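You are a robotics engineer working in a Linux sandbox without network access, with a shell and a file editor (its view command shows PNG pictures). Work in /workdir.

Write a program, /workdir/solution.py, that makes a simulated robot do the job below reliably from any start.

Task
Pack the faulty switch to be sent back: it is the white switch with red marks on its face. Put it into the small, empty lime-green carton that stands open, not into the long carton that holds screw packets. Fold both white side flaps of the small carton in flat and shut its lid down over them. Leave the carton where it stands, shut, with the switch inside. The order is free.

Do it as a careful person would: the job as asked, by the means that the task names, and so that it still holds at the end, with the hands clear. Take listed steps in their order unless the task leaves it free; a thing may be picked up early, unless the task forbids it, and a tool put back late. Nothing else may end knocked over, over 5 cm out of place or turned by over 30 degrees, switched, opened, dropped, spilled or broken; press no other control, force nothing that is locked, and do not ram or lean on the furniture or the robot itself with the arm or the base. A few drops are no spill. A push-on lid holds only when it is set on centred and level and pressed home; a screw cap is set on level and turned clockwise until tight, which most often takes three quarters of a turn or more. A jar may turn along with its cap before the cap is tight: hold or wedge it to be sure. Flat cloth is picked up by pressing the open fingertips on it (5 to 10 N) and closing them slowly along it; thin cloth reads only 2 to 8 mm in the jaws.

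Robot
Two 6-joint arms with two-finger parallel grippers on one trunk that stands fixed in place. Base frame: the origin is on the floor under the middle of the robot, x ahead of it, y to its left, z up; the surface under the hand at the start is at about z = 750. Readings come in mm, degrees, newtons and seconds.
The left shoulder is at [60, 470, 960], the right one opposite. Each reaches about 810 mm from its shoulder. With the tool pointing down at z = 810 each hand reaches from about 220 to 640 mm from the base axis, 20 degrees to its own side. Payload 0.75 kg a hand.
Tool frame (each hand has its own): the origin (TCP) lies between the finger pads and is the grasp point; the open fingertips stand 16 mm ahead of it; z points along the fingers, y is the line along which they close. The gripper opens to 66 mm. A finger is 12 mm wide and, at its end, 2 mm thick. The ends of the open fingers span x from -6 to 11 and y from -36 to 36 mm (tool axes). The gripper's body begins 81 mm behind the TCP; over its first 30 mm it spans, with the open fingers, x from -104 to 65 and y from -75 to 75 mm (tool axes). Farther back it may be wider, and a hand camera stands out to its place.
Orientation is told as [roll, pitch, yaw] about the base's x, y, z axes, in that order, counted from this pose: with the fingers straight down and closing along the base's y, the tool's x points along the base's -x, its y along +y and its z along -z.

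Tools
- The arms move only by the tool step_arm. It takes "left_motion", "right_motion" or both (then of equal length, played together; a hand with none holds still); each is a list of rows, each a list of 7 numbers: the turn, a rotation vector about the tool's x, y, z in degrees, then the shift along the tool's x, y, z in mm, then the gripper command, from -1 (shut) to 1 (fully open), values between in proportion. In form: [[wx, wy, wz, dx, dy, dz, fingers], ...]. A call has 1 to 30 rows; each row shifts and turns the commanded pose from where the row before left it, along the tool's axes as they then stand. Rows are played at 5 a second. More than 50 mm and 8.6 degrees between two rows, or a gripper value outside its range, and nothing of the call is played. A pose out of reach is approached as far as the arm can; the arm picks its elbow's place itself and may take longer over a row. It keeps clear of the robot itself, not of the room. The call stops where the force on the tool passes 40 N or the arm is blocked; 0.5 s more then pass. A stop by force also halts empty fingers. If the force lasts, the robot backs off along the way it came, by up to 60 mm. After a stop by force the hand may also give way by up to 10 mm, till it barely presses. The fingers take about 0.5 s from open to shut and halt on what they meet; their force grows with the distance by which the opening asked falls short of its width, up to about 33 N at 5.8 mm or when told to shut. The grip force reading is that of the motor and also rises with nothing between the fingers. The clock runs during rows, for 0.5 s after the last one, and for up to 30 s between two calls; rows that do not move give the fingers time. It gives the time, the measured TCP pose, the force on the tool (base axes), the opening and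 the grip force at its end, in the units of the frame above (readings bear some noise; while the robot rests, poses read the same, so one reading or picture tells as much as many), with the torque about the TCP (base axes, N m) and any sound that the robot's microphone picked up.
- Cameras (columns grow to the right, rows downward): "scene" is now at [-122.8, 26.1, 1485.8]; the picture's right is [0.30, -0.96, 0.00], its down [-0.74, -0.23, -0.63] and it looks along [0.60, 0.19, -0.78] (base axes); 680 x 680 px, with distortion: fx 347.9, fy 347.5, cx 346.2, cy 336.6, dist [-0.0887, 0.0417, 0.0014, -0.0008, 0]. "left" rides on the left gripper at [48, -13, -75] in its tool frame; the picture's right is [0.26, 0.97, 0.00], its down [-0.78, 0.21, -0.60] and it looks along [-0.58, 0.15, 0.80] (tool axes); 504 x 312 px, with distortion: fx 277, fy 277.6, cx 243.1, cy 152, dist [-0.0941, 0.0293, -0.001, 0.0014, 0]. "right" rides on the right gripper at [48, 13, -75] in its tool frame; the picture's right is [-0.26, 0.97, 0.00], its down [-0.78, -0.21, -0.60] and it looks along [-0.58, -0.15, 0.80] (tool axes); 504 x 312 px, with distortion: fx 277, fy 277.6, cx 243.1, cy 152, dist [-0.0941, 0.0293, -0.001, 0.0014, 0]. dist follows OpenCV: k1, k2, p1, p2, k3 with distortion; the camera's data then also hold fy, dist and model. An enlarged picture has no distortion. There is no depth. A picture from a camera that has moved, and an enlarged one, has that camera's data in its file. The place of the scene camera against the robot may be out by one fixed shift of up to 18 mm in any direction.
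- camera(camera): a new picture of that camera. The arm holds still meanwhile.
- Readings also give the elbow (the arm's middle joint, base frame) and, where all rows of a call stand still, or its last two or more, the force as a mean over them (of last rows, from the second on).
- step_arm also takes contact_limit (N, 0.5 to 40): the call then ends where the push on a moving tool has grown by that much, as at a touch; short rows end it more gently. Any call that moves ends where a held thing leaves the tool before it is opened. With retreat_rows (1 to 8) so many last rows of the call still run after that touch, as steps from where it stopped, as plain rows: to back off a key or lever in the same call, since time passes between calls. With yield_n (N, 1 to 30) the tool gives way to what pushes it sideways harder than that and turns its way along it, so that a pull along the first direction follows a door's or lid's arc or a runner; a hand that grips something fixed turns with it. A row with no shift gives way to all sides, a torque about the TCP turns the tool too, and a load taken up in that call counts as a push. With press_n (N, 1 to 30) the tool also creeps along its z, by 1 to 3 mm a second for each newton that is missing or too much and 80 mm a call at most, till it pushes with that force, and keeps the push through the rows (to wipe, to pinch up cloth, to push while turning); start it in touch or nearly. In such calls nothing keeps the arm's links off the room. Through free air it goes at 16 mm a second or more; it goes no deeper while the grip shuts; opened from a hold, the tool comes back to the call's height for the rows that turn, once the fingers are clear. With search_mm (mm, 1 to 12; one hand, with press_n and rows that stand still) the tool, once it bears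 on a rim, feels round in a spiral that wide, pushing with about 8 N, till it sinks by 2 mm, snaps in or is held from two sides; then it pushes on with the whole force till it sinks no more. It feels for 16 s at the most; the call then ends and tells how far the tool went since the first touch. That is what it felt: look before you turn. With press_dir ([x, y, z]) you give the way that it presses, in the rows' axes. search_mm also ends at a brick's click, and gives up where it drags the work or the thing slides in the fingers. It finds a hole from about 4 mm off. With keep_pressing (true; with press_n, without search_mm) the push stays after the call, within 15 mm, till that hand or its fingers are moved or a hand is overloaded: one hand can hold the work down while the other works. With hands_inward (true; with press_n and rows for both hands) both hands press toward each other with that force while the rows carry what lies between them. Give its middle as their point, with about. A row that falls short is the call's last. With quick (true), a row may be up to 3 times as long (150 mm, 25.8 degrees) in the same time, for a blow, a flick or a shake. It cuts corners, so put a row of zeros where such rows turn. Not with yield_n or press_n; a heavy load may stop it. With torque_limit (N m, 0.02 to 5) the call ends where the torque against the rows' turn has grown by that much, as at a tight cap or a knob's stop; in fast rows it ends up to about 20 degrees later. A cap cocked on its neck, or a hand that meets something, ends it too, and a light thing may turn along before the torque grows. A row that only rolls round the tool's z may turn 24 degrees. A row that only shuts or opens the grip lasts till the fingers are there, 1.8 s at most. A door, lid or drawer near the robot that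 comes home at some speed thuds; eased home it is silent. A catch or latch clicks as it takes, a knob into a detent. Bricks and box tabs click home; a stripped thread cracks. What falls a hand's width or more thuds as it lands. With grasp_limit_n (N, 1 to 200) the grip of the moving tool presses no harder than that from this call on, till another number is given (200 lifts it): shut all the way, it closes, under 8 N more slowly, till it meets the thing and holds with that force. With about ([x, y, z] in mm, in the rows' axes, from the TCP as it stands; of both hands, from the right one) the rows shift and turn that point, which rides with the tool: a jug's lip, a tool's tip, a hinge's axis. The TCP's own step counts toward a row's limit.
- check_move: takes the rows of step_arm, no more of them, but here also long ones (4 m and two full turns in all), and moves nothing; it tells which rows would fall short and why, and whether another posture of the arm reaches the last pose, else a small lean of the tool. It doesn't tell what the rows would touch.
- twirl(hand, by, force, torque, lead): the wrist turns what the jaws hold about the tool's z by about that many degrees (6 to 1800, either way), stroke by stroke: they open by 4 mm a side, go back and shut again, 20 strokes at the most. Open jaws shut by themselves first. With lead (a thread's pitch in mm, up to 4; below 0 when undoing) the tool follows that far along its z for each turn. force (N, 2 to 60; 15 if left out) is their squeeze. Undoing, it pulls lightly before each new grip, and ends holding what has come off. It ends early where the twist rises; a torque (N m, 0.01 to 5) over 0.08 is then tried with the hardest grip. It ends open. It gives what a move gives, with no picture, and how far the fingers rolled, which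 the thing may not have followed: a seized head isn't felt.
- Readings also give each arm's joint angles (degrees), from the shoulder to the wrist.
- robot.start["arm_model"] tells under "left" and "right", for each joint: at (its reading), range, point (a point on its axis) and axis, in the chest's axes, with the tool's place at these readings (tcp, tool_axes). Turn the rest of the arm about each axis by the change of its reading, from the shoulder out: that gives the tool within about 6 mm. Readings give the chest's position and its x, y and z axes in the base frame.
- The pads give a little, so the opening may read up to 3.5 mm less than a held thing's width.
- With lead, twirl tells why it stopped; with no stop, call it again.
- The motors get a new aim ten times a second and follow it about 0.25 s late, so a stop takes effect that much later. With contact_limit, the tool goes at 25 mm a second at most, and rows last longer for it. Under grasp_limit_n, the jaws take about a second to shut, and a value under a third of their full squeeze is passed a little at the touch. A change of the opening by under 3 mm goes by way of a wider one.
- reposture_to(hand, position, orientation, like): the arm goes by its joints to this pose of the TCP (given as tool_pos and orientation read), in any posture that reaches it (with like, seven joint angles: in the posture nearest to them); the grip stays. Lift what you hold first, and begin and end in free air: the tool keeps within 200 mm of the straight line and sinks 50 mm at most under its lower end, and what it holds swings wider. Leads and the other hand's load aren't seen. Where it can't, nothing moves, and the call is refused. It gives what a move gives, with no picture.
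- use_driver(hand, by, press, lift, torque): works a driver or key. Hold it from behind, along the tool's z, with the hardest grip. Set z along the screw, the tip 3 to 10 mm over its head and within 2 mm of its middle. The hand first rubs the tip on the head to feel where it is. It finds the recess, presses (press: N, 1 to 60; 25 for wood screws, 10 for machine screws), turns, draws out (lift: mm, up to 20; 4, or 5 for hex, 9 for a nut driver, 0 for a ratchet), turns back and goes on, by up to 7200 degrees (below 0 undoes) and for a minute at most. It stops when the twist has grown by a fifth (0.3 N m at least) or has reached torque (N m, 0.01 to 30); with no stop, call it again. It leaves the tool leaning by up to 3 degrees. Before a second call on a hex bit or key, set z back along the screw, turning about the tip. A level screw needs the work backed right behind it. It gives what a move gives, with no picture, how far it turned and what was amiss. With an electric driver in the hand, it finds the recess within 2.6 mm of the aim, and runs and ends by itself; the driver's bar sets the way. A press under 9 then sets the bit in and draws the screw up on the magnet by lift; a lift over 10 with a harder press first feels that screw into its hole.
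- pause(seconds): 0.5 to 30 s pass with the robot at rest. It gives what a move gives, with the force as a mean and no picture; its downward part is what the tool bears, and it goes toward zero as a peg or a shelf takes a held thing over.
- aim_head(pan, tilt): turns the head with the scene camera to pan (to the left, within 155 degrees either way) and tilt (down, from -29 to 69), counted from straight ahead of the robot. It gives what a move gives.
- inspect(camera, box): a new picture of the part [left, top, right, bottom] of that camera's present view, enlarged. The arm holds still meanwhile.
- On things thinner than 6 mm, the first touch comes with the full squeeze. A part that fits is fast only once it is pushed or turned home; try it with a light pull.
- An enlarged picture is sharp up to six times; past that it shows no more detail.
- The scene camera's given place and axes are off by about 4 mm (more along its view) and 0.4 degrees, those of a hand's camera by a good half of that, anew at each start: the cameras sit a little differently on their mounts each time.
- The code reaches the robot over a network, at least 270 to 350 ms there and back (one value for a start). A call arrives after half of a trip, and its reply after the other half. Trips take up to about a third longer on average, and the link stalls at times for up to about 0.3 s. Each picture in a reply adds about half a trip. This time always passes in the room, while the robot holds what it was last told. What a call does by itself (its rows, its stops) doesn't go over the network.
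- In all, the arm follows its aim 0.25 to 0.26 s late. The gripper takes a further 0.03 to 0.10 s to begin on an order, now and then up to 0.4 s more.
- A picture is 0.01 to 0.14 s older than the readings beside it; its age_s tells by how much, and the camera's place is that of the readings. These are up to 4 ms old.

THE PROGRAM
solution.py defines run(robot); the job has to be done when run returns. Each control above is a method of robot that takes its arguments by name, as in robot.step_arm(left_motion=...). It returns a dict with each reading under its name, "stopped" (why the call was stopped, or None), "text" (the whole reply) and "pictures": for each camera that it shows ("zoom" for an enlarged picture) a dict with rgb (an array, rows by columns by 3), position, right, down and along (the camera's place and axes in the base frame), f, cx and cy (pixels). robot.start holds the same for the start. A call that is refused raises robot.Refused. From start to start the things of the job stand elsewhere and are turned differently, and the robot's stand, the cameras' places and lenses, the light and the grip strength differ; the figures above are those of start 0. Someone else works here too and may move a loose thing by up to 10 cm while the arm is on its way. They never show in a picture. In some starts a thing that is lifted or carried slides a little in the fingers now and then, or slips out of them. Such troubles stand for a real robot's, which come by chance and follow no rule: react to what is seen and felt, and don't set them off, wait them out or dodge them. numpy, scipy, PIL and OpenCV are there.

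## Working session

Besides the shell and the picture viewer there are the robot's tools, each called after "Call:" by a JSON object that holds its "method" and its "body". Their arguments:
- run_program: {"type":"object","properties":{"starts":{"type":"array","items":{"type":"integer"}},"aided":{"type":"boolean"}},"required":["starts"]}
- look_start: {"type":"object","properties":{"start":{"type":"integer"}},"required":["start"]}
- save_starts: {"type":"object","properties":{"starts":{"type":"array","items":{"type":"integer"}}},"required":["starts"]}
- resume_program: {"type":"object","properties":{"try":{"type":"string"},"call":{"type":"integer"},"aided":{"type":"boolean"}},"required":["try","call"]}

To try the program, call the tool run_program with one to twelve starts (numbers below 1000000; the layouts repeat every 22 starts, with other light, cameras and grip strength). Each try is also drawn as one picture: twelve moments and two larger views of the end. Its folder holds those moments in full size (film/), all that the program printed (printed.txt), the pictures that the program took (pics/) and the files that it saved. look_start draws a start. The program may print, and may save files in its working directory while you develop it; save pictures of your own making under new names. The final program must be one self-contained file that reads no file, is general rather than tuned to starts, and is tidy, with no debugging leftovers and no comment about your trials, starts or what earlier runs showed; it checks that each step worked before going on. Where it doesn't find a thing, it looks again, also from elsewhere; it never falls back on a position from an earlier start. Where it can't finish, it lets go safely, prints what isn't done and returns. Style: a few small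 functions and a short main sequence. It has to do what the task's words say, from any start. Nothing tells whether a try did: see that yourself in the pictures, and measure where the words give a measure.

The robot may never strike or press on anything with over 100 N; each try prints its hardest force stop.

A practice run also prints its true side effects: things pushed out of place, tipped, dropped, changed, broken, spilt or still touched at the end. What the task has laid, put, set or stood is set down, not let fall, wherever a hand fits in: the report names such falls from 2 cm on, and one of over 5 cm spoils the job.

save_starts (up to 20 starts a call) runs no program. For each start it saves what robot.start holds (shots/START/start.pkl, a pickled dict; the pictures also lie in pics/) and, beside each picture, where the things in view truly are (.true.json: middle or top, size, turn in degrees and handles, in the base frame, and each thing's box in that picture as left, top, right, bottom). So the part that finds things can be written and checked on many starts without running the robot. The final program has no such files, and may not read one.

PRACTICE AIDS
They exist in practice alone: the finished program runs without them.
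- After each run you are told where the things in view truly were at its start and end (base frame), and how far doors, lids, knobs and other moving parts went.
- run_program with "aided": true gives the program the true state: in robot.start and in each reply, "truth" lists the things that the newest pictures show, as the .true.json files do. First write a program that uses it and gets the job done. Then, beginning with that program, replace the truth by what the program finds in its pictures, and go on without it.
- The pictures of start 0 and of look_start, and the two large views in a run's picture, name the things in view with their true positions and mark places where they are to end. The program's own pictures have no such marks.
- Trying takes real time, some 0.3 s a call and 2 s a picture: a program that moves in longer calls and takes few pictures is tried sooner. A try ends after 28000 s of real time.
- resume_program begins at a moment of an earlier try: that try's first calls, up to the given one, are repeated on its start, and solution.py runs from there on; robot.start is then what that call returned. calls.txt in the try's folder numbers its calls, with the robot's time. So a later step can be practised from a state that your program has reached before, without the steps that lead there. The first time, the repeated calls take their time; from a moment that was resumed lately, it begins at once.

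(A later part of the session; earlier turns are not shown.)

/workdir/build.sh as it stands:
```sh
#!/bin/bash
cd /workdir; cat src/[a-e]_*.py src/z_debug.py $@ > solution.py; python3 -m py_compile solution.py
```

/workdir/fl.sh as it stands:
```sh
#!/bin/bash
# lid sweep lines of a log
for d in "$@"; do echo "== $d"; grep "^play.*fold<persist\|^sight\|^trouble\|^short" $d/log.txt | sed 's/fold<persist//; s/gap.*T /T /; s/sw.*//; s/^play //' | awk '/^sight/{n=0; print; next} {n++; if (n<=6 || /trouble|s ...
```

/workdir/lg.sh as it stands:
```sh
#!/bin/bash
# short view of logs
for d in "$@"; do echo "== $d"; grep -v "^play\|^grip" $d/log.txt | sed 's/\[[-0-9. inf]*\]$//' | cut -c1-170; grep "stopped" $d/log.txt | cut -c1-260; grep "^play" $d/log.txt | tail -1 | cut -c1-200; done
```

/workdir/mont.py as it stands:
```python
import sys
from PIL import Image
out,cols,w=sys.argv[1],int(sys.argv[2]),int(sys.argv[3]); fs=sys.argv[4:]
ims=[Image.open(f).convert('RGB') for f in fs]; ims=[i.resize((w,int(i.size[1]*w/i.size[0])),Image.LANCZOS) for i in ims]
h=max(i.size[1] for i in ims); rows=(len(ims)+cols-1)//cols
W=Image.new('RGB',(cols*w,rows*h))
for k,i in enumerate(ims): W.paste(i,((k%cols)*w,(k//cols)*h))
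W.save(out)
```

```bash
cd /workdir && sed -i 's/n<=6/n<=8/; s/{N:-8}/{N:-9}/' fl.sh; ./fl.sh runs/016_start*
```

```text
== runs/016_start34
sight left [0. 0. 0.] [13.9  0.2 -3.8] [ 4.2 -1.4 -1.2]
l 119.3  [335 112 856   4 -20 -79] err [-1.3  0.4 -1.4] Fz 2.1 T [360 -37 782] 11 0 [-0 -0 132.2] 
l 121.1  [340  94 882   4 -20 -79] err [ 0.5 -1.4  1.5] Fz -5.6 T [360 -39 782] 11 0 [-0 -0 128.6] 
l 123.0  [344  73 906   4 -20 -79] err [ 0.3  0.3 -1.1] Fz -1.8 T [361 -43 783] 11 0 [-0 -0 119.3] 
l 124.9  [349  44 921   4 -20 -79] err [-0.3  0.1 -0.2] Fz -3.0 T [362 -50 782] 10 0 [-0 -0 108.2] 
l 126.8  [355  13 915   4 -19 -79] err [ 0.  -0.3 -0.8] Fz -2.4 T [362 -50 783] 10 0 [-0 -0 92.8] 
l 128.6  [361 -17 904   3 -14 -79] err [ 0.  -0.7 -0.9] Fz -2.5 T [363 -51 782] 10 0 [-0 -0 75.2] 
l 130.5  [366 -41 889   2 -11 -79] err [ 0.1 -0.  -0.8] Fz -2.5 T [363 -51 782] 10 0 [-0 -0 56.6] 
l 132.4  [370 -60 869   2  -7 -79] err [0.2 0.5 0.1] Fz -3.8 T [363 -51 782] 10 0 [-0 -0 38.2] 
== runs/016_start41
sight right [-6.5  3.4 -3.6] [ 4.5 -4.3 -2.2] [1.2 1.  0.6]
r 119.5  [262  23 857   7 -10 123] err [ 0.4  1.3 -0.4] Fz 6.2 T [359 -120 782] 33 0 [-0 -0 131] 
r 121.4  [274   6 875   7 -11 123] err [ 1.3 -0.2 -5.4] Fz -1.1 T [359 -120 782] 33 0 [-0 -0 130.1] 
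r 123.2  [287 -14 907   7 -10 123] err [ 1.5 -0.2 -0.3] Fz -0.5 T [361 -122 785] 33 2 [-0 -0 121] 
r 125.0  [301 -39 921   7 -10 123] err [-0.8 -1.1  0.4] Fz 1.6 T [368 -134 782] 34 0 [-0 -0 110.4] 
r 126.8  [316 -61 925   7  -9 123] err [-1.7  2.3  8.5] Fz 6.5 T [368 -134 782] 34 0 [-0 -0 98] 
r 128.6  [333 -90 904   5  -8 123] err [-1.1 -2.1 -3.6] Fz -0.1 T [368 -134 782] 34 0 [-0 -0 79.8] 
r 130.5  [ 348 -110  894    4   -6  123] err [-0.4 -1.5  0.6] Fz 0.1 T [368 -134 782] 34 0 [-0 -0 63] 
r 132.3  [ 360 -125  875    3   -4  123] err [0.2 0.7 1.4] Fz -0.3 T [368 -134 782] 34 0 [-0 -0 45.8] 
== runs/016_start45
sight left [15.2 -0.3  1.1] [-3.8 -7.4  2.6] [ 2.2 -0.8  0.2]
l 126.4  [549  70 863  -7 -22  14] err [ 0.8  0.1 -0.2] Fz 0.4 T [376 58 782] -76 0 [-0 -0 130.7] 
l 128.3  [526  73 882  -7 -22  14] err [-0.3  2.  -5.4] Fz -0.1 T [364 55 782] -74 0 [-0 -0 128.5] 
l 130.1  [501  71 912  -7 -22  14] err [ 0.2  1.2 -1.6] Fz 1.2 T [359 55 782] -73 0 [-0 -0 117.1] 
l 132.0  [475  63 925  -7 -22  14] err [ 1.5 -0.3  3.3] Fz 2.8 T [353 54 782] -73 0 [-0 -0 107.1] 
l 133.9  [443  59 925  -6 -22  14] err [-0.  -0.8  9.7] Fz 1.7 T [352 55 782] -73 0 [-0 -0 91.8] 
l 135.7  [414  58 899  -6 -16  14] err [-1.1  2.1 -6. ] Fz -0.2 T [352 55 782] -73 0 [-0 -0 74.1] 
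l 137.8  [389  51 888  -4 -12  14] err [-1.5  0.5 -1.8] Fz -3.7 T [352 55 782] -73 0 [-0 -0 55.7] 
l 139.6  [372  44 875  -2  -9  13] err [ 0.2 -1.6  6.3] Fz 6.2 T [351 54 782] -73 0 [-0 -0 40.7] 
== runs/016_start46
r 119.7  [537 -37 863  -3  27  15] err [ 2.   0.9 -2.2] Fz 2.5 T [359 -111 782] -75 0 [-0 -0 131.4] 
r 121.7  [518 -50 884  -8  24  15] err [2.3 1.6 3. ] Fz -4.0 T [358 -113 782] -76 0 [-0 -0 129.3] 
r 123.6  [494 -63 904 -12  20  15] err [-0.   0.6 -0. ] Fz 0.5 T [347 -116 782] -77 0 [-0 -0 123.8] 
r 125.4  [468 -75 925 -16  17  15] err [0.9 0.4 2.7] Fz 4.1 T [336 -120 782] -77 0 [-0 -0 117.5] 
r 127.3  [439 -79 922 -16  17  15] err [1.  1.3 2.7] Fz 3.7 T [303 -127 782] -76 0 [-0 -0 120.6] 
r 129.2  [411 -97 911 -13  14  15] err [ 0.7 -0.7  1. ] Fz 1.1 T [258 -136 782] -81 0 [-0 -0 129.6] 
r 131.3  [ 395 -105  914   -8   12   14] err [ 9.5 -2.  18.1] Fz 11.6 T [248 -139 782] -83 0 [-0 -0 126.8] 
short .6, 11.7, 11.6]
trouble the right arm was held back
```

```bash
cd /workdir && ./build.sh
```

```text
(no output)
```

Call:
{"method": "run_program", "body": {"starts": [46,45,39,34], "aided": true}}

```text
start 46: the program ran to its end; ended at 323 s after 172 calls; force stops 1, the hardest at 53 N; side effects: none; picture: runs/017_start46/film.png
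truly, at the start (base frame, mm): red-crossed returned switch middle [254.0, -483.0, 758.0], turned -30.0 degrees; small lime carton middle [360.0, -111.0, 782.0], turned -75.0 degrees; small lime carton left flap middle [336.0, 7.0, 838.0], turned to 130.0 degrees (shut 0.0, open 175.0); small lime carton right flap middle [398.0, -225.0, 838.0], turned to 130.0 degrees (shut 0.0, open 175.0); small lime carton lid middle [463.0, -84.0, 870.0], turned to 130.2 degrees (shut 0.0, open 170.0); blue bottle cap middle [345.0, 111.0, 758.0], turned -90.0 degrees; clear wrapper middle [554.0, 116.0, 755.0], its own corners [[495.0, 136.0, 753.0], [565.0, 54.0, 753.0], [614.0, 100.0, 755.0], [546.0, 177.0, 757.0]], 98% lying open; piano switch rocker middle [254.0, -483.0, 769.0], turned to 0.0 degrees (shut 0.0, open 10.0); clear wrapper middle [598.0, 11.0, 755.0], its own corners [[552.0, -14.0, 752.0], [626.0, -32.0, 764.0], [645.0, 32.0, 752.0], [567.0, 55.0, 754.0]], 95% lying open; clear wrapper middle [549.0, 214.0, 756.0], its own corners [[491.0, 188.0, 756.0], [597.0, 173.0, 753.0], [607.0, 239.0, 760.0], [502.0, 257.0, 753.0]], 100% lying open; blanking plate middle [454.0, -576.0, 768.0], turned 180.0 degrees; piano switch rocker middle [659.0, -66.0, 771.0], turned to 0.0 degrees (shut 0.0, open 10.0); blanking plate middle [518.0, -565.0, 782.0], turned -97.0 degrees; wrapped piano switch middle [659.0, -66.0, 761.0], turned -35.0 degrees; clear wrapper middle [672.0, 118.0, 756.0], its own corners [[660.0, 60.0, 766.0], [734.0, 118.0, 759.0], [682.0, 177.0, 753.0], [612.0, 120.0, 752.0]], 100% lying open; wrapped screw packet middle [616.0, -326.0, 757.0], its own corners [[634.0, -342.0, 757.0], [625.0, -304.0, 756.0], [597.0, -311.0, 757.0], [607.0, -348.0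, 757.0]], 100% lying open
truly, at the end (base frame, mm): small lime carton middle [351.0, -115.0, 782.0], turned -77.0 degrees; small lime carton left flap middle [343.0, -48.0, 813.0], turned to 0.0 degrees (shut 0.0, open 175.0); small lime carton right flap middle [372.0, -178.0, 813.0], turned to 0.0 degrees (shut 0.0, open 175.0); small lime carton lid middle [344.0, -116.0, 815.0], turned to -0.0 degrees (shut 0.0, open 170.0); blanking plate middle [454.0, -576.0, 768.0], turned 180.0 degrees; spare phone middle [314.0, -618.0, 755.0], turned -82.0 degrees; blanking plate middle [518.0, -565.0, 782.0], turned -97.0 degrees; blanking plate middle [503.0, -573.0, 766.0], turned 37.0 degrees; blanking plate middle [505.0, -600.0, 765.0], turned -180.0 degrees; blanking plate middle [542.0, -561.0, 764.0], turned -97.0 degrees; green bottle cap middle [491.0, -638.0, 762.0], turned -90.0 degrees; red tester power switch middle [290.0, 755.0, 807.0], turned to -7.0 degrees (shut -7.0, open 7.0); earbud case lid middle [399.0, -718.0, 774.0], turned to -0.0 degrees (shut 0.0, open 100.0); fennel sachet middle [504.0, -639.0, 754.0], its own corners [[464.0, -604.0, 754.0], [464.0, -674.0, 754.0], [545.0, -674.0, 754.0], [545.0, -604.0, 754.0]], 100% lying open; blanking plate middle [576.0, -589.0, 774.0], turned 152.0 degrees; earbud case middle [399.0, -717.0, 760.0], turned -42.0 degrees
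truly, parts that move: small lime carton left flap turns from 0 (shut) to 175 (open) degrees: 130 at the start, -0 to 130.1 on the way, 0 at the end; small lime carton right flap turns from 0 (shut) to 175 (open) degrees: 130 at the start, -0 to 130.2 on the way, 0 at the end; small lime carton lid turns from 0 (shut) to 170 (open) degrees: 130.2 at the start, -0 to 130.8 on the way, -0 at the end; piano switch rocker turns from 0 (shut) to 10 (open) degrees: 0 at the start, 0 to 0 on the way, 0 at the end; piano switch rocker turns from 0 (shut) to 10 (open) degrees: 0 at the start, 0 to 0 on the way, 0 at the end; piano switch rocker turns from 0 (shut) to 10 (open) degrees: 0 at the start, 0 to 0 on the way, 0 at the end; earbud case lid turns from 0 (shut) to 100 (open) degrees: -0 at the start, -0 to -0 on the way, -0 at the end; red tester power switch turns from -7 (shut) to 7 (open) degrees: -7 at the start, -7 to -7 on the way, -7 at the end
Setback: the right arm was stopped in row 1 (right hand): the force on the tool passed its limit at 53 N (the readings are from after the stop); the commanded pose is now the measured one
Setback: the switch with the red marks was not found
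Done: the switch is in the carton, with the flaps folded in and the lid shut.

start 45: the program ran to its end; ended at 266 s after 130 calls; force stops 0; side effects: none; picture: runs/017_start45/film.png
truly, at the start (base frame, mm): red-crossed returned switch middle [438.0, -184.0, 758.0], turned -64.0 degrees; small lime carton middle [375.0, 59.0, 782.0], turned -76.0 degrees; small lime carton left flap middle [353.0, 177.0, 838.0], turned to 130.0 degrees (shut 0.0, open 175.0); small lime carton right flap middle [410.0, -56.0, 838.0], turned to 130.0 degrees (shut 0.0, open 175.0); small lime carton lid middle [478.0, 84.0, 870.0], turned to 130.2 degrees (shut 0.0, open 170.0); piano switch rocker middle [438.0, -184.0, 769.0], turned to 0.0 degrees (shut 0.0, open 10.0); clear wrapper middle [534.0, -125.0, 754.0], its own corners [[563.0, -182.0, 752.0], [580.0, -83.0, 752.0], [510.0, -67.0, 755.0], [485.0, -163.0, 752.0]], 98% lying open; green card scrap middle [510.0, -16.0, 753.0], its own corners [[481.0, 0.0, 753.0], [516.0, -48.0, 753.0], [539.0, -32.0, 752.0], [504.0, 16.0, 754.0]], 100% lying open; blue bottle cap middle [345.0, 389.0, 758.0], turned -90.0 degrees; clear wrapper middle [554.0, 167.0, 755.0], its own corners [[495.0, 186.0, 753.0], [565.0, 104.0, 753.0], [614.0, 150.0, 755.0], [546.0, 228.0, 757.0]], 98% lying open; clear wrapper middle [549.0, 264.0, 756.0], its own corners [[491.0, 238.0, 756.0], [597.0, 223.0, 753.0], [607.0, 289.0, 760.0], [502.0, 307.0, 753.0]], 100% lying open; wrapped screw packet middle [616.0, -276.0, 757.0], its own corners [[634.0, -291.0, 757.0], [625.0, -254.0, 756.0], [597.0, -261.0, 757.0], [607.0, -298.0, 757.0]], 100% lying open; wrapped screw packet middle [649.0, -195.0, 757.0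], its own corners [[643.0, -172.0, 756.0], [628.0, -208.0, 756.0], [655.0, -219.0, 757.0], [668.0, -183.0, 757.0]], 100% lying open; piano switch rocker middle [667.0, -146.0, 771.0], turned to 0.0 degrees (shut 0.0, open 10.0); clear switch sleeve middle [660.0, -164.0, 761.0], its own corners [[660.0, -102.0, 762.0], [620.0, -215.0, 759.0], [658.0, -229.0, 759.0], [700.0, -116.0, 762.0]], 84% lying open; wrapped piano switch middle [667.0, -146.0, 761.0], turned -110.0 degrees
truly, at the end (base frame, mm): red-crossed returned switch middle [372.0, 51.0, 760.0], turned -164.0 degrees; small lime carton middle [374.0, 50.0, 782.0], turned -74.0 degrees; small lime carton left flap middle [363.0, 116.0, 813.0], turned to 0.0 degrees (shut 0.0, open 175.0); small lime carton right flap middle [399.0, -12.0, 813.0], turned to 0.0 degrees (shut 0.0, open 175.0); small lime carton lid middle [368.0, 48.0, 815.0], turned to -0.0 degrees (shut 0.0, open 170.0); blue bottle cap middle [345.0, 389.0, 758.0], turned -90.0 degrees; blanking plate middle [454.0, -526.0, 768.0], turned 180.0 degrees; spare phone middle [314.0, -568.0, 755.0], turned -82.0 degrees; blanking plate middle [518.0, -515.0, 782.0], turned -97.0 degrees; blanking plate middle [503.0, -523.0, 766.0], turned 37.0 degrees; blanking plate middle [506.0, -550.0, 765.0], turned -180.0 degrees; earbud case lid middle [399.0, -668.0, 774.0], turned to -0.0 degrees (shut 0.0, open 100.0); green bottle cap middle [491.0, -588.0, 762.0], turned -90.0 degrees; blanking plate middle [542.0, -511.0, 764.0], turned -96.0 degrees; earbud case middle [399.0, -666.0, 760.0], turned -42.0 degrees; fennel sachet middle [505.0, -589.0, 754.0], its own corners [[464.0, -554.0, 754.0], [464.0, -624.0, 754.0], [545.0, -624.0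, 754.0], [545.0, -554.0, 754.0]], 100% lying open
truly, parts that move: small lime carton left flap turns from 0 (shut) to 175 (open) degrees: 130 at the start, -0 to 130.1 on the way, 0 at the end; small lime carton right flap turns from 0 (shut) to 175 (open) degrees: 130 at the start, -0 to 130.2 on the way, 0 at the end; small lime carton lid turns from 0 (shut) to 170 (open) degrees: 130.2 at the start, -0 to 131.2 on the way, -0 at the end; piano switch rocker turns from 0 (shut) to 10 (open) degrees: 0 at the start, 0 to 0 on the way, 0 at the end; piano switch rocker turns from 0 (shut) to 10 (open) degrees: 0 at the start, 0 to 0 on the way, 0 at the end; earbud case lid turns from 0 (shut) to 100 (open) degrees: -0 at the start, -0 to -0 on the way, -0 at the end; red tester power switch turns from -7 (shut) to 7 (open) degrees: -7 at the start, -7 to -7 on the way, -7 at the end; piano switch rocker turns from 0 (shut) to 10 (open) degrees: 0 at the start, 0 to 0 on the way, 0 at the end
Setback: the carton has been moved
Done: the switch is in the carton, with the flaps folded in and the lid shut.

start 39: the program ran to its end; ended at 316 s after 149 calls; force stops 0; side effects: none; picture: runs/017_start39/film.png
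truly, at the start (base frame, mm): red-crossed returned switch middle [333.0, -470.0, 758.0], turned 74.0 degrees; small lime carton middle [308.0, -44.0, 782.0], turned -83.0 degrees; small lime carton left flap middle [301.0, 76.0, 838.0], turned to 130.0 degrees (shut 0.0, open 175.0); small lime carton right flap middle [329.0, -162.0, 838.0], turned to 130.0 degrees (shut 0.0, open 175.0); small lime carton lid middle [414.0, -31.0, 870.0], turned to 130.2 degrees (shut 0.0, open 170.0); blue bottle cap middle [295.0, 170.0, 758.0], turned -90.0 degrees; clear wrapper middle [548.0, 61.0, 755.0], its own corners [[502.0, 36.0, 752.0], [576.0, 18.0, 764.0], [595.0, 82.0, 752.0], [517.0, 105.0, 754.0]], 95% lying open; clear wrapper middle [504.0, 167.0, 755.0], its own corners [[445.0, 186.0, 753.0], [515.0, 104.0, 753.0], [564.0, 150.0, 755.0], [496.0, 228.0, 757.0]], 98% lying open; clear wrapper middle [484.0, -125.0, 754.0], its own corners [[513.0, -182.0, 752.0], [530.0, -83.0, 752.0], [460.0, -67.0, 755.0], [435.0, -163.0, 752.0]], 98% lying open; piano switch rocker middle [609.0, -16.0, 771.0], turned to 0.0 degrees (shut 0.0, open 10.0); wrapped piano switch middle [609.0, -16.0, 761.0], turned -35.0 degrees; wrapped screw packet middle [566.0, -276.0, 757.0], its own corners [[584.0, -291.0, 757.0], [575.0, -254.0, 756.0], [547.0, -261.0, 757.0], [557.0, -298.0, 757.0]], 100% lying open; piano switch rocker middle [333.0, -470.0, 769.0], turned to 0.0 degrees (shut 0.0, open 10.0); clear wrapper middle [499.0, 264.0, 756.0], its own corners [[441.0, 238.0, 756.0], [547.0, 223.0, 753.0], [557.0, 289.0, 760.0], [452.0, 307.0, 753.0]], 100% lying open; piano switch rocker middle [579.0, -327.0, 771.0], turned to 0.0 degrees (shut 0.0, open 10.0); clear switch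 sleeve middle [574.0, -308.0, 761.0], its own corners [[610.0, -359.0, 762.0], [578.0, -244.0, 759.0], [539.0, -254.0, 759.0], [569.0, -370.0, 762.0]], 83% lying open
truly, at the end (base frame, mm): red-crossed returned switch middle [292.0, -35.0, 760.0], turned -177.0 degrees; small lime carton middle [291.0, -37.0, 782.0], turned -87.0 degrees; small lime carton left flap middle [294.0, 29.0, 813.0], turned to 0.0 degrees (shut 0.0, open 175.0); small lime carton right flap middle [301.0, -103.0, 813.0], turned to 0.0 degrees (shut 0.0, open 175.0); small lime carton lid middle [284.0, -38.0, 815.0], turned to -0.0 degrees (shut 0.0, open 170.0); blanking plate middle [404.0, -526.0, 768.0], turned 180.0 degrees; blanking plate middle [468.0, -515.0, 782.0], turned -97.0 degrees; blanking plate middle [453.0, -523.0, 766.0], turned 37.0 degrees; blanking plate middle [456.0, -550.0, 765.0], turned -180.0 degrees; spare phone middle [264.0, -568.0, 755.0], turned -82.0 degrees; green bottle cap middle [441.0, -588.0, 762.0], turned -90.0 degrees; blanking plate middle [492.0, -511.0, 764.0], turned -96.0 degrees; earbud case lid middle [349.0, -668.0, 774.0], turned to -0.0 degrees (shut 0.0, open 100.0); fennel sachet middle [455.0, -589.0, 754.0], its own corners [[414.0, -554.0, 754.0], [414.0, -624.0, 754.0], [495.0, -624.0, 754.0], [495.0, -554.0, 754.0]], 100% lying open; blanking plate middle [526.0, -539.0, 774.0], turned 152.0 degrees; earbud case middle [349.0, -666.0, 760.0], turned -42.0 degrees
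truly, parts that move: small lime carton left flap turns from 0 (shut) to 175 (open) degrees: 130 at the start, -0 to 130.1 on the way, 0 at the end; small lime carton right flap turns from 0 (shut) to 175 (open) degrees: 130 at the start, -0 to 130.3 on the way, 0 at the end; small lime carton lid turns from 0 (shut) to 170 (open) degrees: 130.2 at the start, -0 to 130.9 on the way, -0 at the end; piano switch rocker turns from 0 (shut) to 10 (open) degrees: 0 at the start, 0 to 0 on the way, 0 at the end; piano switch rocker turns from 0 (shut) to 10 (open) degrees: 0 at the start, 0 to 0 on the way, 0 at the end; piano switch rocker turns from 0 (shut) to 10 (open) degrees: 0 at the start, 0 to 0 on the way, 0 at the end; piano switch rocker turns from 0 (shut) to 10 (open) degrees: 0 at the start, 0 to 0 on the way, 0 at the end; earbud case lid turns from 0 (shut) to 100 (open) degrees: -0 at the start, -0 to -0 on the way, -0 at the end
Setback: the lid does not lie flat
Setback: the lid does not lie flat
Setback: the carton has been moved
Not done: the lid is not folded flat, and the carton is not shut.

start 34: the program ran to its end; ended at 230 s after 114 calls; force stops 0; side effects: none; picture: runs/017_start34/film.png
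truly, at the start (base frame, mm): red-crossed returned switch middle [372.0, -448.0, 758.0], turned 172.0 degrees; small lime carton middle [370.0, -39.0, 782.0], turned 12.0 degrees; small lime carton left flap middle [251.0, -58.0, 838.0], turned to 130.0 degrees (shut 0.0, open 175.0); small lime carton right flap middle [486.0, -7.0, 838.0], turned to 130.0 degrees (shut 0.0, open 175.0); small lime carton lid middle [347.0, 65.0, 870.0], turned to 130.2 degrees (shut 0.0, open 170.0); blue bottle cap middle [395.0, 191.0, 758.0], turned -90.0 degrees; piano switch rocker middle [372.0, -448.0, 769.0], turned to 0.0 degrees (shut 0.0, open 10.0); blanking plate middle [568.0, -515.0, 782.0], turned -97.0 degrees; blanking plate middle [504.0, -526.0, 768.0], turned 180.0 degrees; blanking plate middle [553.0, -523.0, 766.0], turned 37.0 degrees; piano switch rocker middle [679.0, -327.0, 771.0], turned to 0.0 degrees (shut 0.0, open 10.0); clear switch sleeve middle [674.0, -308.0, 761.0], its own corners [[710.0, -359.0, 762.0], [678.0, -244.0, 759.0], [639.0, -254.0, 759.0], [669.0, -371.0, 762.0]], 83% lying open; wrapped screw packet middle [666.0, -276.0, 757.0], its own corners [[684.0, -292.0, 757.0], [675.0, -254.0, 756.0], [647.0, -261.0, 757.0], [657.0, -298.0, 757.0]], 100% lying open; wrapped piano switch middle [679.0, -327.0, 761.0], turned 105.0 degrees; blanking plate middle [592.0, -511.0, 764.0], turned -97.0 degrees; blanking plate middle [555.0, -550.0, 765.0], turned -180.0 degrees
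truly, at the end (base frame, mm): red-crossed returned switch middle [369.0, -38.0, 760.0], turned 103.0 degrees; small lime carton middle [362.0, -44.0, 782.0], turned 12.0 degrees; small lime carton left flap middle [296.0, -51.0, 813.0], turned to -0.0 degrees (shut 0.0, open 175.0); small lime carton right flap middle [426.0, -23.0, 813.0], turned to -0.0 degrees (shut 0.0, open 175.0); small lime carton lid middle [363.0, -51.0, 815.0], turned to -0.0 degrees (shut 0.0, open 170.0); spare phone middle [364.0, -568.0, 755.0], turned -82.0 degrees; blanking plate middle [504.0, -526.0, 768.0], turned 180.0 degrees; blanking plate middle [568.0, -515.0, 782.0], turned -97.0 degrees; earbud case lid middle [449.0, -668.0, 774.0], turned to -0.0 degrees (shut 0.0, open 100.0); blanking plate middle [553.0, -523.0, 766.0], turned 37.0 degrees; blanking plate middle [555.0, -550.0, 765.0], turned -180.0 degrees; green bottle cap middle [541.0, -588.0, 762.0], turned -90.0 degrees; earbud case middle [449.0, -667.0, 760.0], turned -42.0 degrees; blanking plate middle [592.0, -511.0, 764.0], turned -97.0 degrees; fennel sachet middle [554.0, -589.0, 754.0], its own corners [[514.0, -554.0, 754.0], [514.0, -624.0, 754.0], [595.0, -624.0, 754.0], [595.0, -554.0, 754.0]], 100% lying open; red tester power switch middle [340.0, 805.0, 807.0], turned to -7.0 degrees (shut -7.0, open 7.0)
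truly, parts that move: small lime carton left flap turns from 0 (shut) to 175 (open) degrees: 130 at the start, -0 to 130.1 on the way, -0 at the end; small lime carton right flap turns from 0 (shut) to 175 (open) degrees: 130 at the start, -0 to 130.2 on the way, -0 at the end; small lime carton lid turns from 0 (shut) to 170 (open) degrees: 130.2 at the start, -0 to 130.8 on the way, -0 at the end; piano switch rocker turns from 0 (shut) to 10 (open) degrees: 0 at the start, 0 to 0 on the way, 0 at the end; piano switch rocker turns from 0 (shut) to 10 (open) degrees: 0 at the start, 0 to 0 on the way, 0 at the end; piano switch rocker turns from 0 (shut) to 10 (open) degrees: 0 at the start, 0 to 0 on the way, 0 at the end; earbud case lid turns from 0 (shut) to 100 (open) degrees: -0 at the start, -0 to -0 on the way, -0 at the end; red tester power switch turns from -7 (shut) to 7 (open) degrees: -7 at the start, -7 to -7 on the way, -7 at the end
Done: the switch is in the carton, with the flaps folded in and the lid shut.
```

```bash
cd /workdir && N=9 ./fl.sh runs/017_start46 runs/017_start45 runs/017_start34 | cut -c1-120; ./lg.sh runs/017_start46 | head -40; grep -n "stopped" -B8 runs/017_start46/log.txt | sed 's/ T \[.*\] sw/ sw/' | cut -c1-200
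```

```text
== runs/017_start46
sight right [12.9  6.5 -2.4] [-4.   1.  -4.8] [ 0.4 -1.2 -0.3]
r 288.7  [534 -39 861  -4  27  14] err [ 1.2  1.  -3.5] Fz -1.4 T [358 -114 782] -75 0 [-0 -0 130.8] 
r 290.6  [511 -58 871 -10  22  14] err [-2.3 -3.4 -9.7] Fz -5.3 T [352 -115 782] -77 0 [-0 -0 128.5] 
r 292.5  [494 -64 905 -12  20  15] err [2.6 1.5 1. ] Fz -8.3 T [351 -116 782] -77 0 [-0 -0 121.6] 
r 294.5  [463 -78 923 -17  16  15] err [-1.3 -0.2  0.5] Fz 4.2 T [350 -117 782] -77 0 [-0 -0 106.5] 
r 296.4  [436 -83 919 -17  17  15] err [ 0.1 -0.8 -0.4] Fz 1.7 T [349 -117 782] -77 0 [-0 -0 93.4] 
r 298.3  [409 -98 912 -14  13  15] err [0.9 0.3 1.8] Fz 0.5 T [349 -117 782] -77 0 [-0 -0 77.3] 
r 300.2  [ 384 -105  898  -10   10   15] err [ 0.3 -0.7  2.1] Fz 0.6 T [349 -117 782] -77 0 [-0 -0 60.3] 
r 302.1  [ 361 -111  880   -7    7   14] err [-0.7 -0.4  1.3] Fz -1.3 T [349 -117 782] -77 0 [-0 -0 42.8] 
== runs/017_start45
sight left [14.6 -0.2 -1.1] [-3.  -7.5  4.7] [ 1.9 -0.3  0.5]
l 235.2  [551  63 865  -7 -22  14] err [ 0.9 -1.8  1.4] Fz -3.2 T [378 52 782] -76 0 [-0 -0 131.2] 
l 237.2  [530  65 888  -7 -22  14] err [ 1.3 -0.6 -0.2] Fz 0.4 T [375 52 782] -75 0 [-0 -0 125.1] 
l 239.0  [503  65 914  -7 -22  14] err [-0.2  0.7  0.7] Fz 0.9 T [373 52 782] -74 0 [-0 -0 112.3] 
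l 240.9  [477  59 922  -7 -22  14] err [0.8 1.1 0.3] Fz 1.2 T [373 52 782] -74 0 [-0 -0 99.5] 
l 242.8  [444  55 916  -6 -21  14] err [-1.3  0.6  0.7] Fz 0.3 T [373 52 782] -74 0 [-0 -0 83.1] 
l 244.6  [417  50 907  -5 -17  14] err [-0.4  0.2  1.7] Fz -0.3 T [373 52 782] -74 0 [-0 -0 66.1] 
l 246.6  [395  43 893  -3 -13  14] err [ 1.6 -0.7  3.1] Fz 0.3 T [373 52 782] -74 0 [-0 -0 49.9] 
l 248.4  [374  38 875  -2  -9  14] err [ 0.3 -0.8  6. ] Fz 5.1 T [373 52 782] -74 0 [-0 -0 33.9] 
== runs/017_start34
sight left [14.4 -0.4 -2.2] [-0.5  0.6 -2.7] [-0.2 -0.3 -0.2]
l 200.0  [340  99 861   4 -20 -78] err [ 1.5 -1.   1.1] Fz 2.9 T [364 -46 782] 12 0 [-0 -0 130.8] 
l 201.9  [343  79 889   4 -19 -79] err [-0.3  1.8 -2.2] Fz -5.6 T [364 -46 782] 12 0 [-0 -0 124.6] 
l 203.8  [348  54 916   4 -20 -78] err [-0.4  1.5 -1.3] Fz -2.0 T [364 -46 782] 12 0 [-0 -0 111.5] 
l 205.7  [354  23 923   4 -20 -78] err [-0.3 -0.7  2.4] Fz -1.0 T [364 -46 782] 12 0 [-0 -0 96.5] 
l 207.5  [361  -9 910   3 -17 -78] err [-0.2  0.5 -2.4] Fz -2.7 T [364 -46 782] 12 0 [-0 -0 78.4] 
l 209.4  [367 -35 898   3 -13 -78] err [-0.  -0.  -0.9] Fz -3.1 T [364 -46 782] 12 0 [-0 -0 60.2] 
l 211.3  [371 -58 882   2  -9 -78] err [-0.3  0.5 -0.6] Fz -2.5 T [364 -47 782] 12 0 [-0 -0 42.9] 
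l 213.2  [376 -77 859   3  -9 -79] err [ 1.  -2.1 -0.3] Fz -1.1 T [364 -47 782] 12 0 [-0 -0 24.7] 
== runs/017_start46
fit 1 206.0 [ 366.1 -104.   760.3] -75.7 [129.9 129.9 130.6] 
fit 2 175.5 [ 370.  -106.7  753.1] -75.4 [131.  130.2 130.1] 
fit 3 94.0 [ 353.6 -110.9  754.3] -74.6 [130.9 131.  130.4] 
sight right [0. 0. 0.] [12.8  6.8 -4.4] 
fit 4 111.0 [ 352.7 -129.   752.9] -75.7 [131.3 130.1 130.2] 
sight left [0. 0. 0.] [16.4 11.5  2.9] 
routes (np.float64(28.9), 'right', array([ 262., -480.,  754.,    0.,    0.,  -30.]), array([ 370., -107.,  755.,    0.,    0.,  195.]))
spot [ 264.9 -477.2  748.3] -30.7
spot [ 265.  -477.9  749.2] -30.8
trouble the right arm was stopped in row 1 (right hand): the force on the tool passed its limit at 53 N (the readings are from after the stop); the commanded pose is now 
fit 5 175.5 [ 369.8 -106.9  750. ] -75.5 [130.8 130.2 130. ] 
spot None
spot None
spot None
spot None
spot None
spot None
trouble the switch with the red marks was not found
fit 6 175.5 [ 369.7 -107.   750. ] -75.5 [130.8 130.1 130.1] 
routes (np.float64(57.9), 'right', array([ 349., -474.,  754.,    0.,    0.,    0.]), array([ 370., -107.,  755.,    0.,    0.,  195.]))
spot [ 352.9 -471.2  748.5] -179.9
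spot [ 352.8 -471.8  749.2] -180.0
fit 7 127.5 [ 369.9 -107.   750. ] -75.5 [130.9 130.  132.6] 
spot [ 366.4 -103.5  750. ] 14.4
fit 8 172.5 [ 369.4 -107.1  750. ] -75.5 [130.9 130.3 130. ] 
fit 9 174.0 [ 369.5 -107.2  750. ] -75.4 [130.8 130.2 130.1] 
fit 10 107.5 [ 371.3 -106.5  748.6] -75.2 [130.4 130.7 130.5] 
sight right [12.8  6.8 -4.4] [-0.1  0.6  2.6] 
fit 11 197.5 [ 368.2 -107.9  750.1] -75.2 [  0.5 131.4 128.9] 
fit 12 200.0 [ 368.1 -107.9  750.1] -75.2 [  0.5 131.1 128.8] 
fit 13 128.0 [ 369.7 -108.5  748.6] -75.4 [ -0.7 131.3 129.6] 
sight right [12.8  7.1 -3.1] [ 0.1 -1.1  1.3] 
fit 14 206.0 [ 367.4 -109.   750.2] -75.3 [  0.3   0.6 129.5] 
fit 15 206.0 [ 367.5 -109.   750.2] -75.3 [  0.1   0.7 129.5] 
fit 16 174.0 [ 365.6 -111.1  751.9] -75.1 [ -0.5   0.6 129.4] 
sight right [12.9  6.5 -2.4] [-4.   1.  -4.8] 
fit 17 104.5 [ 361.2 -110.2  750.2] -77.4 [0.  0.  0.7] 
play r 59.2 grip<pick_up [ 263 -478  746   -1    0  -30] err  Fz -1.1 gap 37.2 stopped in row 1 (right hand): the force on the tool passed its limit at 53 N (the readings are from after the stop); the commanded pose is now the measured one  T [360 -111 782] -7
trouble the right arm was stopped in row 1 (right hand): the force on the tool passed its limit at 53 N (the readings are from after the stop); the commanded pose is now the measured one
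20-play r 50.0 press<pick_up [ 265 -476  758    0    0  -31] err [ 0.5  1.9 -0.2] Fz 7.9 gap 46.0   sw [254 -483 758] -30 0
21-play r 51.1 press<pick_up [ 266 -477  756    0    0  -31] err [0.8 0.4 0.7] Fz 6.7 gap 46.0   sw [254 -483 758] -30 0
22-play r 52.3 press<pick_up [ 265 -477  753    0    0  -30] err [0.4 0.9 0.2] Fz 7.1 gap 46.0   sw [254 -483 758] -30 0
23-play r 53.5 press<pick_up [ 266 -476  750    0    0  -31] err [ 1.5  1.5 -0.3] Fz 4.3 gap 46.0   sw [254 -483 758] -30 0
24-play r 54.7 press<pick_up [ 265 -477  748    0    0  -31] err [-0.2  1.  -0. ] Fz 7.9 gap 46.0   sw [254 -483 758] -30 0
25-play r 55.8 press<pick_up [ 264 -477  746    0    0  -31] err [-0.6  0.7 -0. ] Fz 12.9 gap 46.0   sw [254 -483 758] -30 0
26-play r 56.9 press<pick_up [ 265 -477  745    0    0  -31] err [-0.2  0.7  2.3] Fz 31.7 gap 46.4   sw [254 -483 758] -30 0
27-play r 58.0 press<pick_up [ 265 -477  745    0    0  -31] err [-0.1 -0.1  0. ] Fz 21.6 gap 46.4   sw [254 -483 758] -30 0
28:play r 59.2 grip<pick_up [ 263 -478  746   -1    0  -30] err  Fz -1.1 gap 37.2 stopped in row 1 (right hand): the force on the tool passed its limit at 53 N (the readings are from after the stop); 
29:trouble the right arm was stopped in row 1 (right hand): the force on the tool passed its limit at 53 N (the readings are from after the stop); the commanded pose is now the measured one
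```

```bash
cd /workdir && sed -n '12,19p;28,42p' runs/017_start46/log.txt | sed 's/ T \[.*\] sw/ sw/; s/stopped in row.*one//' | cut -c1-170; ./lg.sh runs/017_start39 | tail -22;  ./lg.sh runs/017_start45 | sed -n '8,30p'
```

```text
play l 32.9 travel<park [ 348  471 1061    1   -1    0] err [-2.1  1.3  0.7] Fz -5.8 gap 66.0   sw [254 -483 758] -30 0
routes (np.float64(28.9), 'right', array([ 262., -480.,  754.,    0.,    0.,  -30.]), array([ 370., -107.,  755.,    0.,    0.,  195.]))
play r 43.6 travel<line_up [ 247 -469  840    0    0  -30] err [0.1 1.5 0.8] Fz 7.6 gap 46.0   sw [254 -483 758] -30 0
spot [ 264.9 -477.2  748.3] -30.7
play r 45.6 line_up<pick_up [ 259 -471  796    0    0  -30] err [ 0.6  2.1 -0.9] Fz 6.7 gap 46.0   sw [254 -483 758] -30 0
spot [ 265.  -477.9  749.2] -30.8
play r 47.8 pick_up<pack_switch [ 265 -477  768    0    0  -31] err [-0.3  0.8 -0. ] Fz 6.2 gap 46.0   sw [254 -483 758] -30 0
play r 48.9 press<pick_up [ 267 -478  761    0    0  -31] err [1.6 0.2 0.7] Fz 7.5 gap 46.0   sw [254 -483 758] -30 0
play r 59.2 grip<pick_up [ 263 -478  746   -1    0  -30] err  Fz -1.1 gap 37.2   sw [252 -487 758] -29 0
trouble the right arm was 
play r 62.5 rise<travel [ 263 -484  971    0   -1  -31] err [-2.2 -5.5  0.8] Fz -8.8 gap 23.6   sw [252 -494 984] -31 2
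play r 64.7 travel<park [ 350 -473 1059    0    0   -1] err [-0.3 -3.5 -1.5] Fz -10.3 gap 23.6   sw [339 -482 1071] -1 1
fit 5 175.5 [ 369.8 -106.9  750. ] -75.5 [130.8 130.2 130. ] [174. 172. 176.]
play r 71.1 travel<survey [ 442 -274  968    0    0   27] err [ 0.6 -0.9 -2.4] Fz -2.9 gap 66.0  thud sw [341 -477 758] 1 0
spot None
play r 73.8 travel<survey [ 501 -150  966    0    0   36] err [-2.3 -2.3 -4. ] Fz -7.7 gap 66.0   sw [341 -477 758] 1 0
spot None
play r 77.3 travel<survey [ 308 -334  969    0    0   29] err [-0.2 -2.5 -1.2] Fz 2.7 gap 66.0   sw [341 -477 758] 1 0
spot None
play r 80.2 travel<park [ 352 -470 1065    0    0    0] err [ 1.9 -0.   4.6] Fz -9.9 gap 66.0   sw [341 -477 758] 1 0
play l 84.2 travel<survey [456  73 967   0   0 -45] err [ 1.3 -3.7 -2.8] Fz -9.4 gap 66.0   sw [341 -477 758] 1 0
spot None
play l 87.0 travel<survey [326 140 963  -1   0 -51] err [ 0.2  1.9 -6.7] Fz 1.5 gap 66.0   sw [341 -477 758] 1 0
fit 8 164.0 [321.9 -35.9 745.3] -83.7 [131.3 131.2 132.2] 
sight left [ 8.5 16.6 -6.7] [8.  0.8 9.3] 
fit 9 164.0 [315.7 -32.  749.7] -83.3 [  0.8 132.3 123.1] 
fit 10 164.0 [315.8 -32.  749.7] -83.3 [  0.3 132.4 123.1] 
fit 11 112.5 [317.2 -32.9 750. ] -83.8 [ -0.8 132.3 122.4] 
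sight right [13.2  8.  -0.2] [-0.4  0.6  0.1] 
fit 12 161.0 [316.  -31.5 750. ] -83.3 [  0.1   1.2 123.3] 
fit 13 161.0 [316.  -31.5 750. ] -83.3 [ -0.    1.3 123.2] 
fit 14 134.5 [316.2 -32.1 749.7] -83.1 [  0.4   0.7 122.3] 
sight right [13.   8.4 -0.1] [-2.8  6.1  2.2] 
fit 15 93.5 [300.5 -30.  750.3] -86.8 [0.  0.  4.1] 
trouble the lid does not lie flat
fit 16 98.5 [300.7 -30.  750.3] -86.8 [0. 0. 4.] 
fit 17 77.0 [300.5 -30.6 750.9] -86.2 [0. 0. 1.] 
sight right [11.6 11.4  1. ] [-4.1  2.1 -1.4] 
fit 18 101.0 [301.9 -29.7 750.3] -86.8 [0. 0. 4.] 
trouble the lid does not lie flat
fit 19 101.0 [301.9 -29.6 750.3] -86.7 [0.  0.  4.2] 
fit 20 85.5 [315.4 -25.7 738.8] -87.0 [0.  0.  7.2] 
sight right [ 9.5 12.5  0.3] [31.4  1.3 24. ] 
trouble the carton has been moved
play r 315.5 travel<park [ 351 -469 1060    0    1    1] err [1.2 1.3 0.4] Fz -9.9 gap 65.9   T [291 -37 782] -87 0 [0 0 -0] sw [292 -35 760] -177 0
routes (np.float64(36.1), 'right', array([ 448., -194.,  754.,   -2.,    4.,  -64.]), array([384.,  49., 757.,   5.,   8., 193.]))
spot [ 452.4 -197.2  747.9] -63.8
spot [ 452.7 -197.7  748.7] -63.5
fit 5 96.5 [383.9  49.6 749.7] -76.3 [130.1 131.7 128.5] 
spot [382.3  40.  750. ] -165.3
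fit 6 140.0 [383.7  39.3 750. ] -76.4 [130.5 130.9 129.4] 
fit 7 149.5 [383.7  39.3 750. ] -76.4 [130.4 130.9 129.4] 
fit 8 158.0 [383.9  37.8 752.5] -76.3 [131.7 130.6 130.8] 
sight left [16.5 -0.4  0.5] [-3.7  0.4 -3.2] 
fit 9 166.5 [384.2  39.2 750.2] -76.2 [ -0.5 131.4 129. ] 
fit 10 170.0 [384.2  39.2 750.2] -76.2 [ -0.8 131.4 128.9] 
fit 11 142.0 [384.6  40.2 749.7] -76.6 [ -1.  132.  130.5] 
sight right [ 13.9 -19.4  -3.3] [ 1.4 -1.3  0.7] 
fit 12 195.0 [386.8  42.2 750.6] -76.0 [ -1.    0.2 129.8] 
fit 13 200.0 [386.8  42.3 750.6] -76.0 [ -1.1   0.2 129.6] 
fit 14 155.5 [394.1  39.1 744.3] -76.0 [  1.6   1.4 133.4] 
sight left [14.6 -0.2 -1.1] [13.6 -4.3 15.8] 
trouble the carton has been moved
fit 15 202.5 [386.7  42.3 750.6] -76.0 [ -1.    0.1 129.6] 
fit 16 162.5 [387.3  40.  748.7] -76.5 [  0.9   0.4 130.2] 
sight left [14.6 -0.2 -1.1] [-3.  -7.5  4.7] 
fit 17 98.0 [384.1  40.5 750.3] -74.3 [0.  0.  0.7] 
play l 265.7 travel<park [ 348  470 1064    1   -1    0] err [-1.8 -0.3  4.2] Fz -9.5 gap 0.0   T [374 50 782] -74 0 [0 0 -0] sw [372 51 760] -164 0
```

```bash
cd /workdir && ls runs/017_start46/pics | grep png | head -40 | tr '\n' ' '
```

```text
000_left.png 000_right.png 000_scene.png 005_scene.png 006_zoom.png 009_right.png 013_left.png 016_zoom.png 017_zoom.png 020_right.png 022_right.png 039_zoom.png 040_zoom.png 041_zoom.png 042_zoom.png 044_zoom.png 046_right.png 049_right.png 051_right.png 055_left.png 058_left.png 062_right.png 064_zoom.png 065_zoom.png 067_zoom.png 070_right.png 072_right.png 092_zoom.png 114_right.png 119_zoom.png 120_zoom.png 122_right.png 148_zoom.png 149_zoom.png 151_right.png 175_zoom.png 176_zoom.png 178_right.png 205_zoom.png 
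```

```bash
cd /workdir && grep -n "" runs/017_start39/log.txt | awk -F: '/fit 8 /{p=1} p&&n<9{print; n++}' | sed 's/gap.*T /T /; s/sw.*//' | cut -c1-160; grep "^play" runs/017_start39/log.txt | grep -n "T \[" | awk '{print}' | sed 's/gap.*T /T /; s/sw.*//; s/err.*T /T /' | awk '{k=$NF; if (k!=last) print; last=k}' | head -12 | cut -c1-150; echo; grep "set_down\|carry" runs/017_start45/log.txt | sed 's/gap.*T /T /' | cut -c1-190; python3 mont.py /tmp/m.png 3 430 runs/017_start39/fit15.png runs/017_start39/fit17.png runs/017_start39/fit20.png runs/017_start45/fit14.png runs/017_start45/fit16.png runs/017_start39/fit08.png
```

```text
53:fit 8 164.0 [321.9 -35.9 745.3] -83.7 [131.3 131.2 132.2] [128. 126. 125. 162. 164. 130. 130. 129. 128. 128. 129. 128. 128. 132. 128. 128. 123. 132. 130. 130
54:sight left [ 8.5 16.6 -6.7] [8.  0.8 9.3] [0.5 3.  0.2]
55:play l 119.5 travel<fold [300 153 897   2 -20 -83] err [0.1 1.  0.7] Fz 6.3 T [306 -40 782] -83 0 [130.1 130.1 130.3] 
56:play l 121.6 fold<persist [303 128 831   2 -20 -83] err [ 0.  -0.9 -0.3] Fz 2.2 T [306 -40 782] -83 0 [130.1 130.1 130.3] 
57:play l 123.5 fold<persist [306 106 855   2 -20 -84] err [ 1.2 -1.2  1.7] Fz -6.3 T [306 -40 782] -83 0 [115.3 130.1 130.3] 
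58:play l 125.4 fold<persist [309  84 867   2 -20 -84] err [ 0.9 -0.   1.5] Fz -1.5 T [306 -40 782] -83 0 [97.2 130.1 130.4] 
59:play l 127.4 fold<persist [309  58 858   2 -16 -83] err [-1.3 -0.6 -0.7] Fz -1.1 T [306 -40 782] -83 0 [70.4 130.1 130.4] 
60:play l 129.4 fold<persist [313  39 848   1 -10 -84] err [-0.  -0.9 -0.4] Fz -0.5 T [306 -40 782] -83 0 [45.8 130.1 130.4] 
61:play l 131.3 fold<persist [314  27 830   1  -4 -84] err [ 0.   0.6 -0.2] Fz -0.3 T [306 -40 782] -83 0 [22.6 130.2 130.4] 
1:play r 2.5 travel<park [ 348 -473 1064    1    0    0] T [308 -44 782] -83 0 [130 130 130.2] 
9:play r 52.5 pick_up<pack_
10:play r 53.6 press<pick_up [ 347 -460  762    0    0   74] T [308 -44 782] -83 0 [130 130 130.2] 
31:play r 88.5 press<set_down [321 -33 752   0   1 186] T [308 -43 782] -83 0 [130.1 130.1 130.3] 
40:play l 125.4 fold<persist [309  84 867   2 -20 -84] T [306 -40 782] -83 0 [97.2 130.1 130.4] 
44:play l 132.7 fold<persist [316  24 822   0  -2 -84] T [306 -40 782] -83 0 [12.4 130.2 130.5] 
51:play l 140.5 press<fold [314  22 811   0   0 -84] T [306 -40 782] -83 0 [-0 130.2 130.6] 
62:play r 175.3 fold<persist [ 337 -146  869   -2   20   97] T [306 -39 782] -83 0 [-0 100.9 130.7] 
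66:play r 182.5 fold<persist [327 -87 821   0   2  97] T [306 -39 782] -83 0 [-0 8.6 130.8] 
73:play r 190.6 press<fold [329 -86 813   0   0  97] T [307 -38 782] -83 0 [-0 -0 130.9] 
79:play r 217.2 fold<persist [471   9 875 -11  22   7] T [304 -39 782] -83 0 [-0 -0 129.7] 
80:play r 219.2 fold<persist [447  -8 879 -15  17   7] T [289 -41 782] -86 0 [-0 -0 127.3] 

play r 73.1 travel<carry [398 -65 969   3   6 103] err [-0.2  0.4  1. ] Fz -8.3 T [375 59 782] -76 0 [130 130 130.2] sw [385 -52 980] 103 10
play r 76.8 travel<carry [365  16 968   6   8 194] err [ 0.9 -1.  -1.6] Fz -8.5 T [375 59 782] -76 0 [130 130 130.2] sw [351 26 978] -167 8
play r 79.8 travel<set_down [376  34 846   5   8 193] err [ 0.3 -1.8 -1.2] Fz 5.8 T [375 59 782] -76 0 [130 130 130.2] sw [363 44 856] -168 8
play r 82.1 set_down<carry [384  48 771   5   8 193] err [ 1.2  1.3 -1. ] Fz 2.5 T [375 59 782] -76 0 [130 130 130.2] sw [372 58 781] -168 8
play r 83.2 press<set_down [386  50 765   6   9 193] err [1.1 1.  0.6] Fz 4.0 T [375 59 782] -76 0 [130 130 130.2] sw [373 60 775] -168 8
play r 84.2 press<set_down [385  49 761   5   8 194] err [ 0.2 -0.3 -1.5] Fz 3.6 T [375 59 782] -76 0 [130 130 130.2] sw [372 58 771] -168 8
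play r 85.5 press<set_down [384  47 760   5   8 194] err [-0.1 -1.7  0.5] Fz 1.9 T [375 59 782] -76 0 [130 130 130.2] sw [372 57 770] -167 7
play r 86.7 press<set_down [386  51 760   6   9 193] err [1.9 2.1 3.1] Fz 4.2 T [375 59 782] -76 0 [130 130 130.2] sw [374 61 770] -168 8
play r 87.9 press<set_down [383  46 753   5   8 194] err [-1.1 -2.8 -1.7] Fz 2.9 T [375 59 782] -76 0 [130 130 130.2] sw [371 56 763] -167 7
play r 89.1 press<set_down [384  50 753   5   9 194] err [-0.   0.5  0.6] Fz 5.0 T [375 60 782] -76 0 [130 130 130.2] sw [372 59 763] -167 8
play r 90.2 press<set_down [386  52 752   6   9 194] err [1.4 2.5 2.3] Fz 7.0 T [376 60 782] -76 0 [130 130 130.2] sw [373 61 762] -167 8
play r 91.2 press<set_down [385  50 752   6   9 193] err [1.  0.9 4.9] Fz 4.7 T [375 59 782] -76 0 [130.1 130.1 130.4] sw [373 59 763] -167 7
play r 92.2 press<set_down [386  50 752   5   8 193] err [0.7 0.1 0.2] Fz 2.1 T [375 59 782] -76 0 [130.1 130.1 130.5] sw [373 59 763] -167 7
grip r 94.1 set_down<carry [386  51 753   6   9 193] err  Fz 3.4 T [377 53 782] -76 0 [130.1 130.1 130.5] sw [374 55 760] -165 0
play r 96.8 set_down<carry [393  37 841   5   7 193] err [ -1.6  -2.7 -12.1] Fz -8.6 T [375 49 782] -76 0 [130.1 130.1 130.6] sw [372 51 760] -165 0
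grip r 98.6 set_down<carry [395  38 847   5   8 194] err  Fz -3.8 T [375 49 782] -76 0 [130.1 130.1 130.6] sw [372 51 760] -165 0
```

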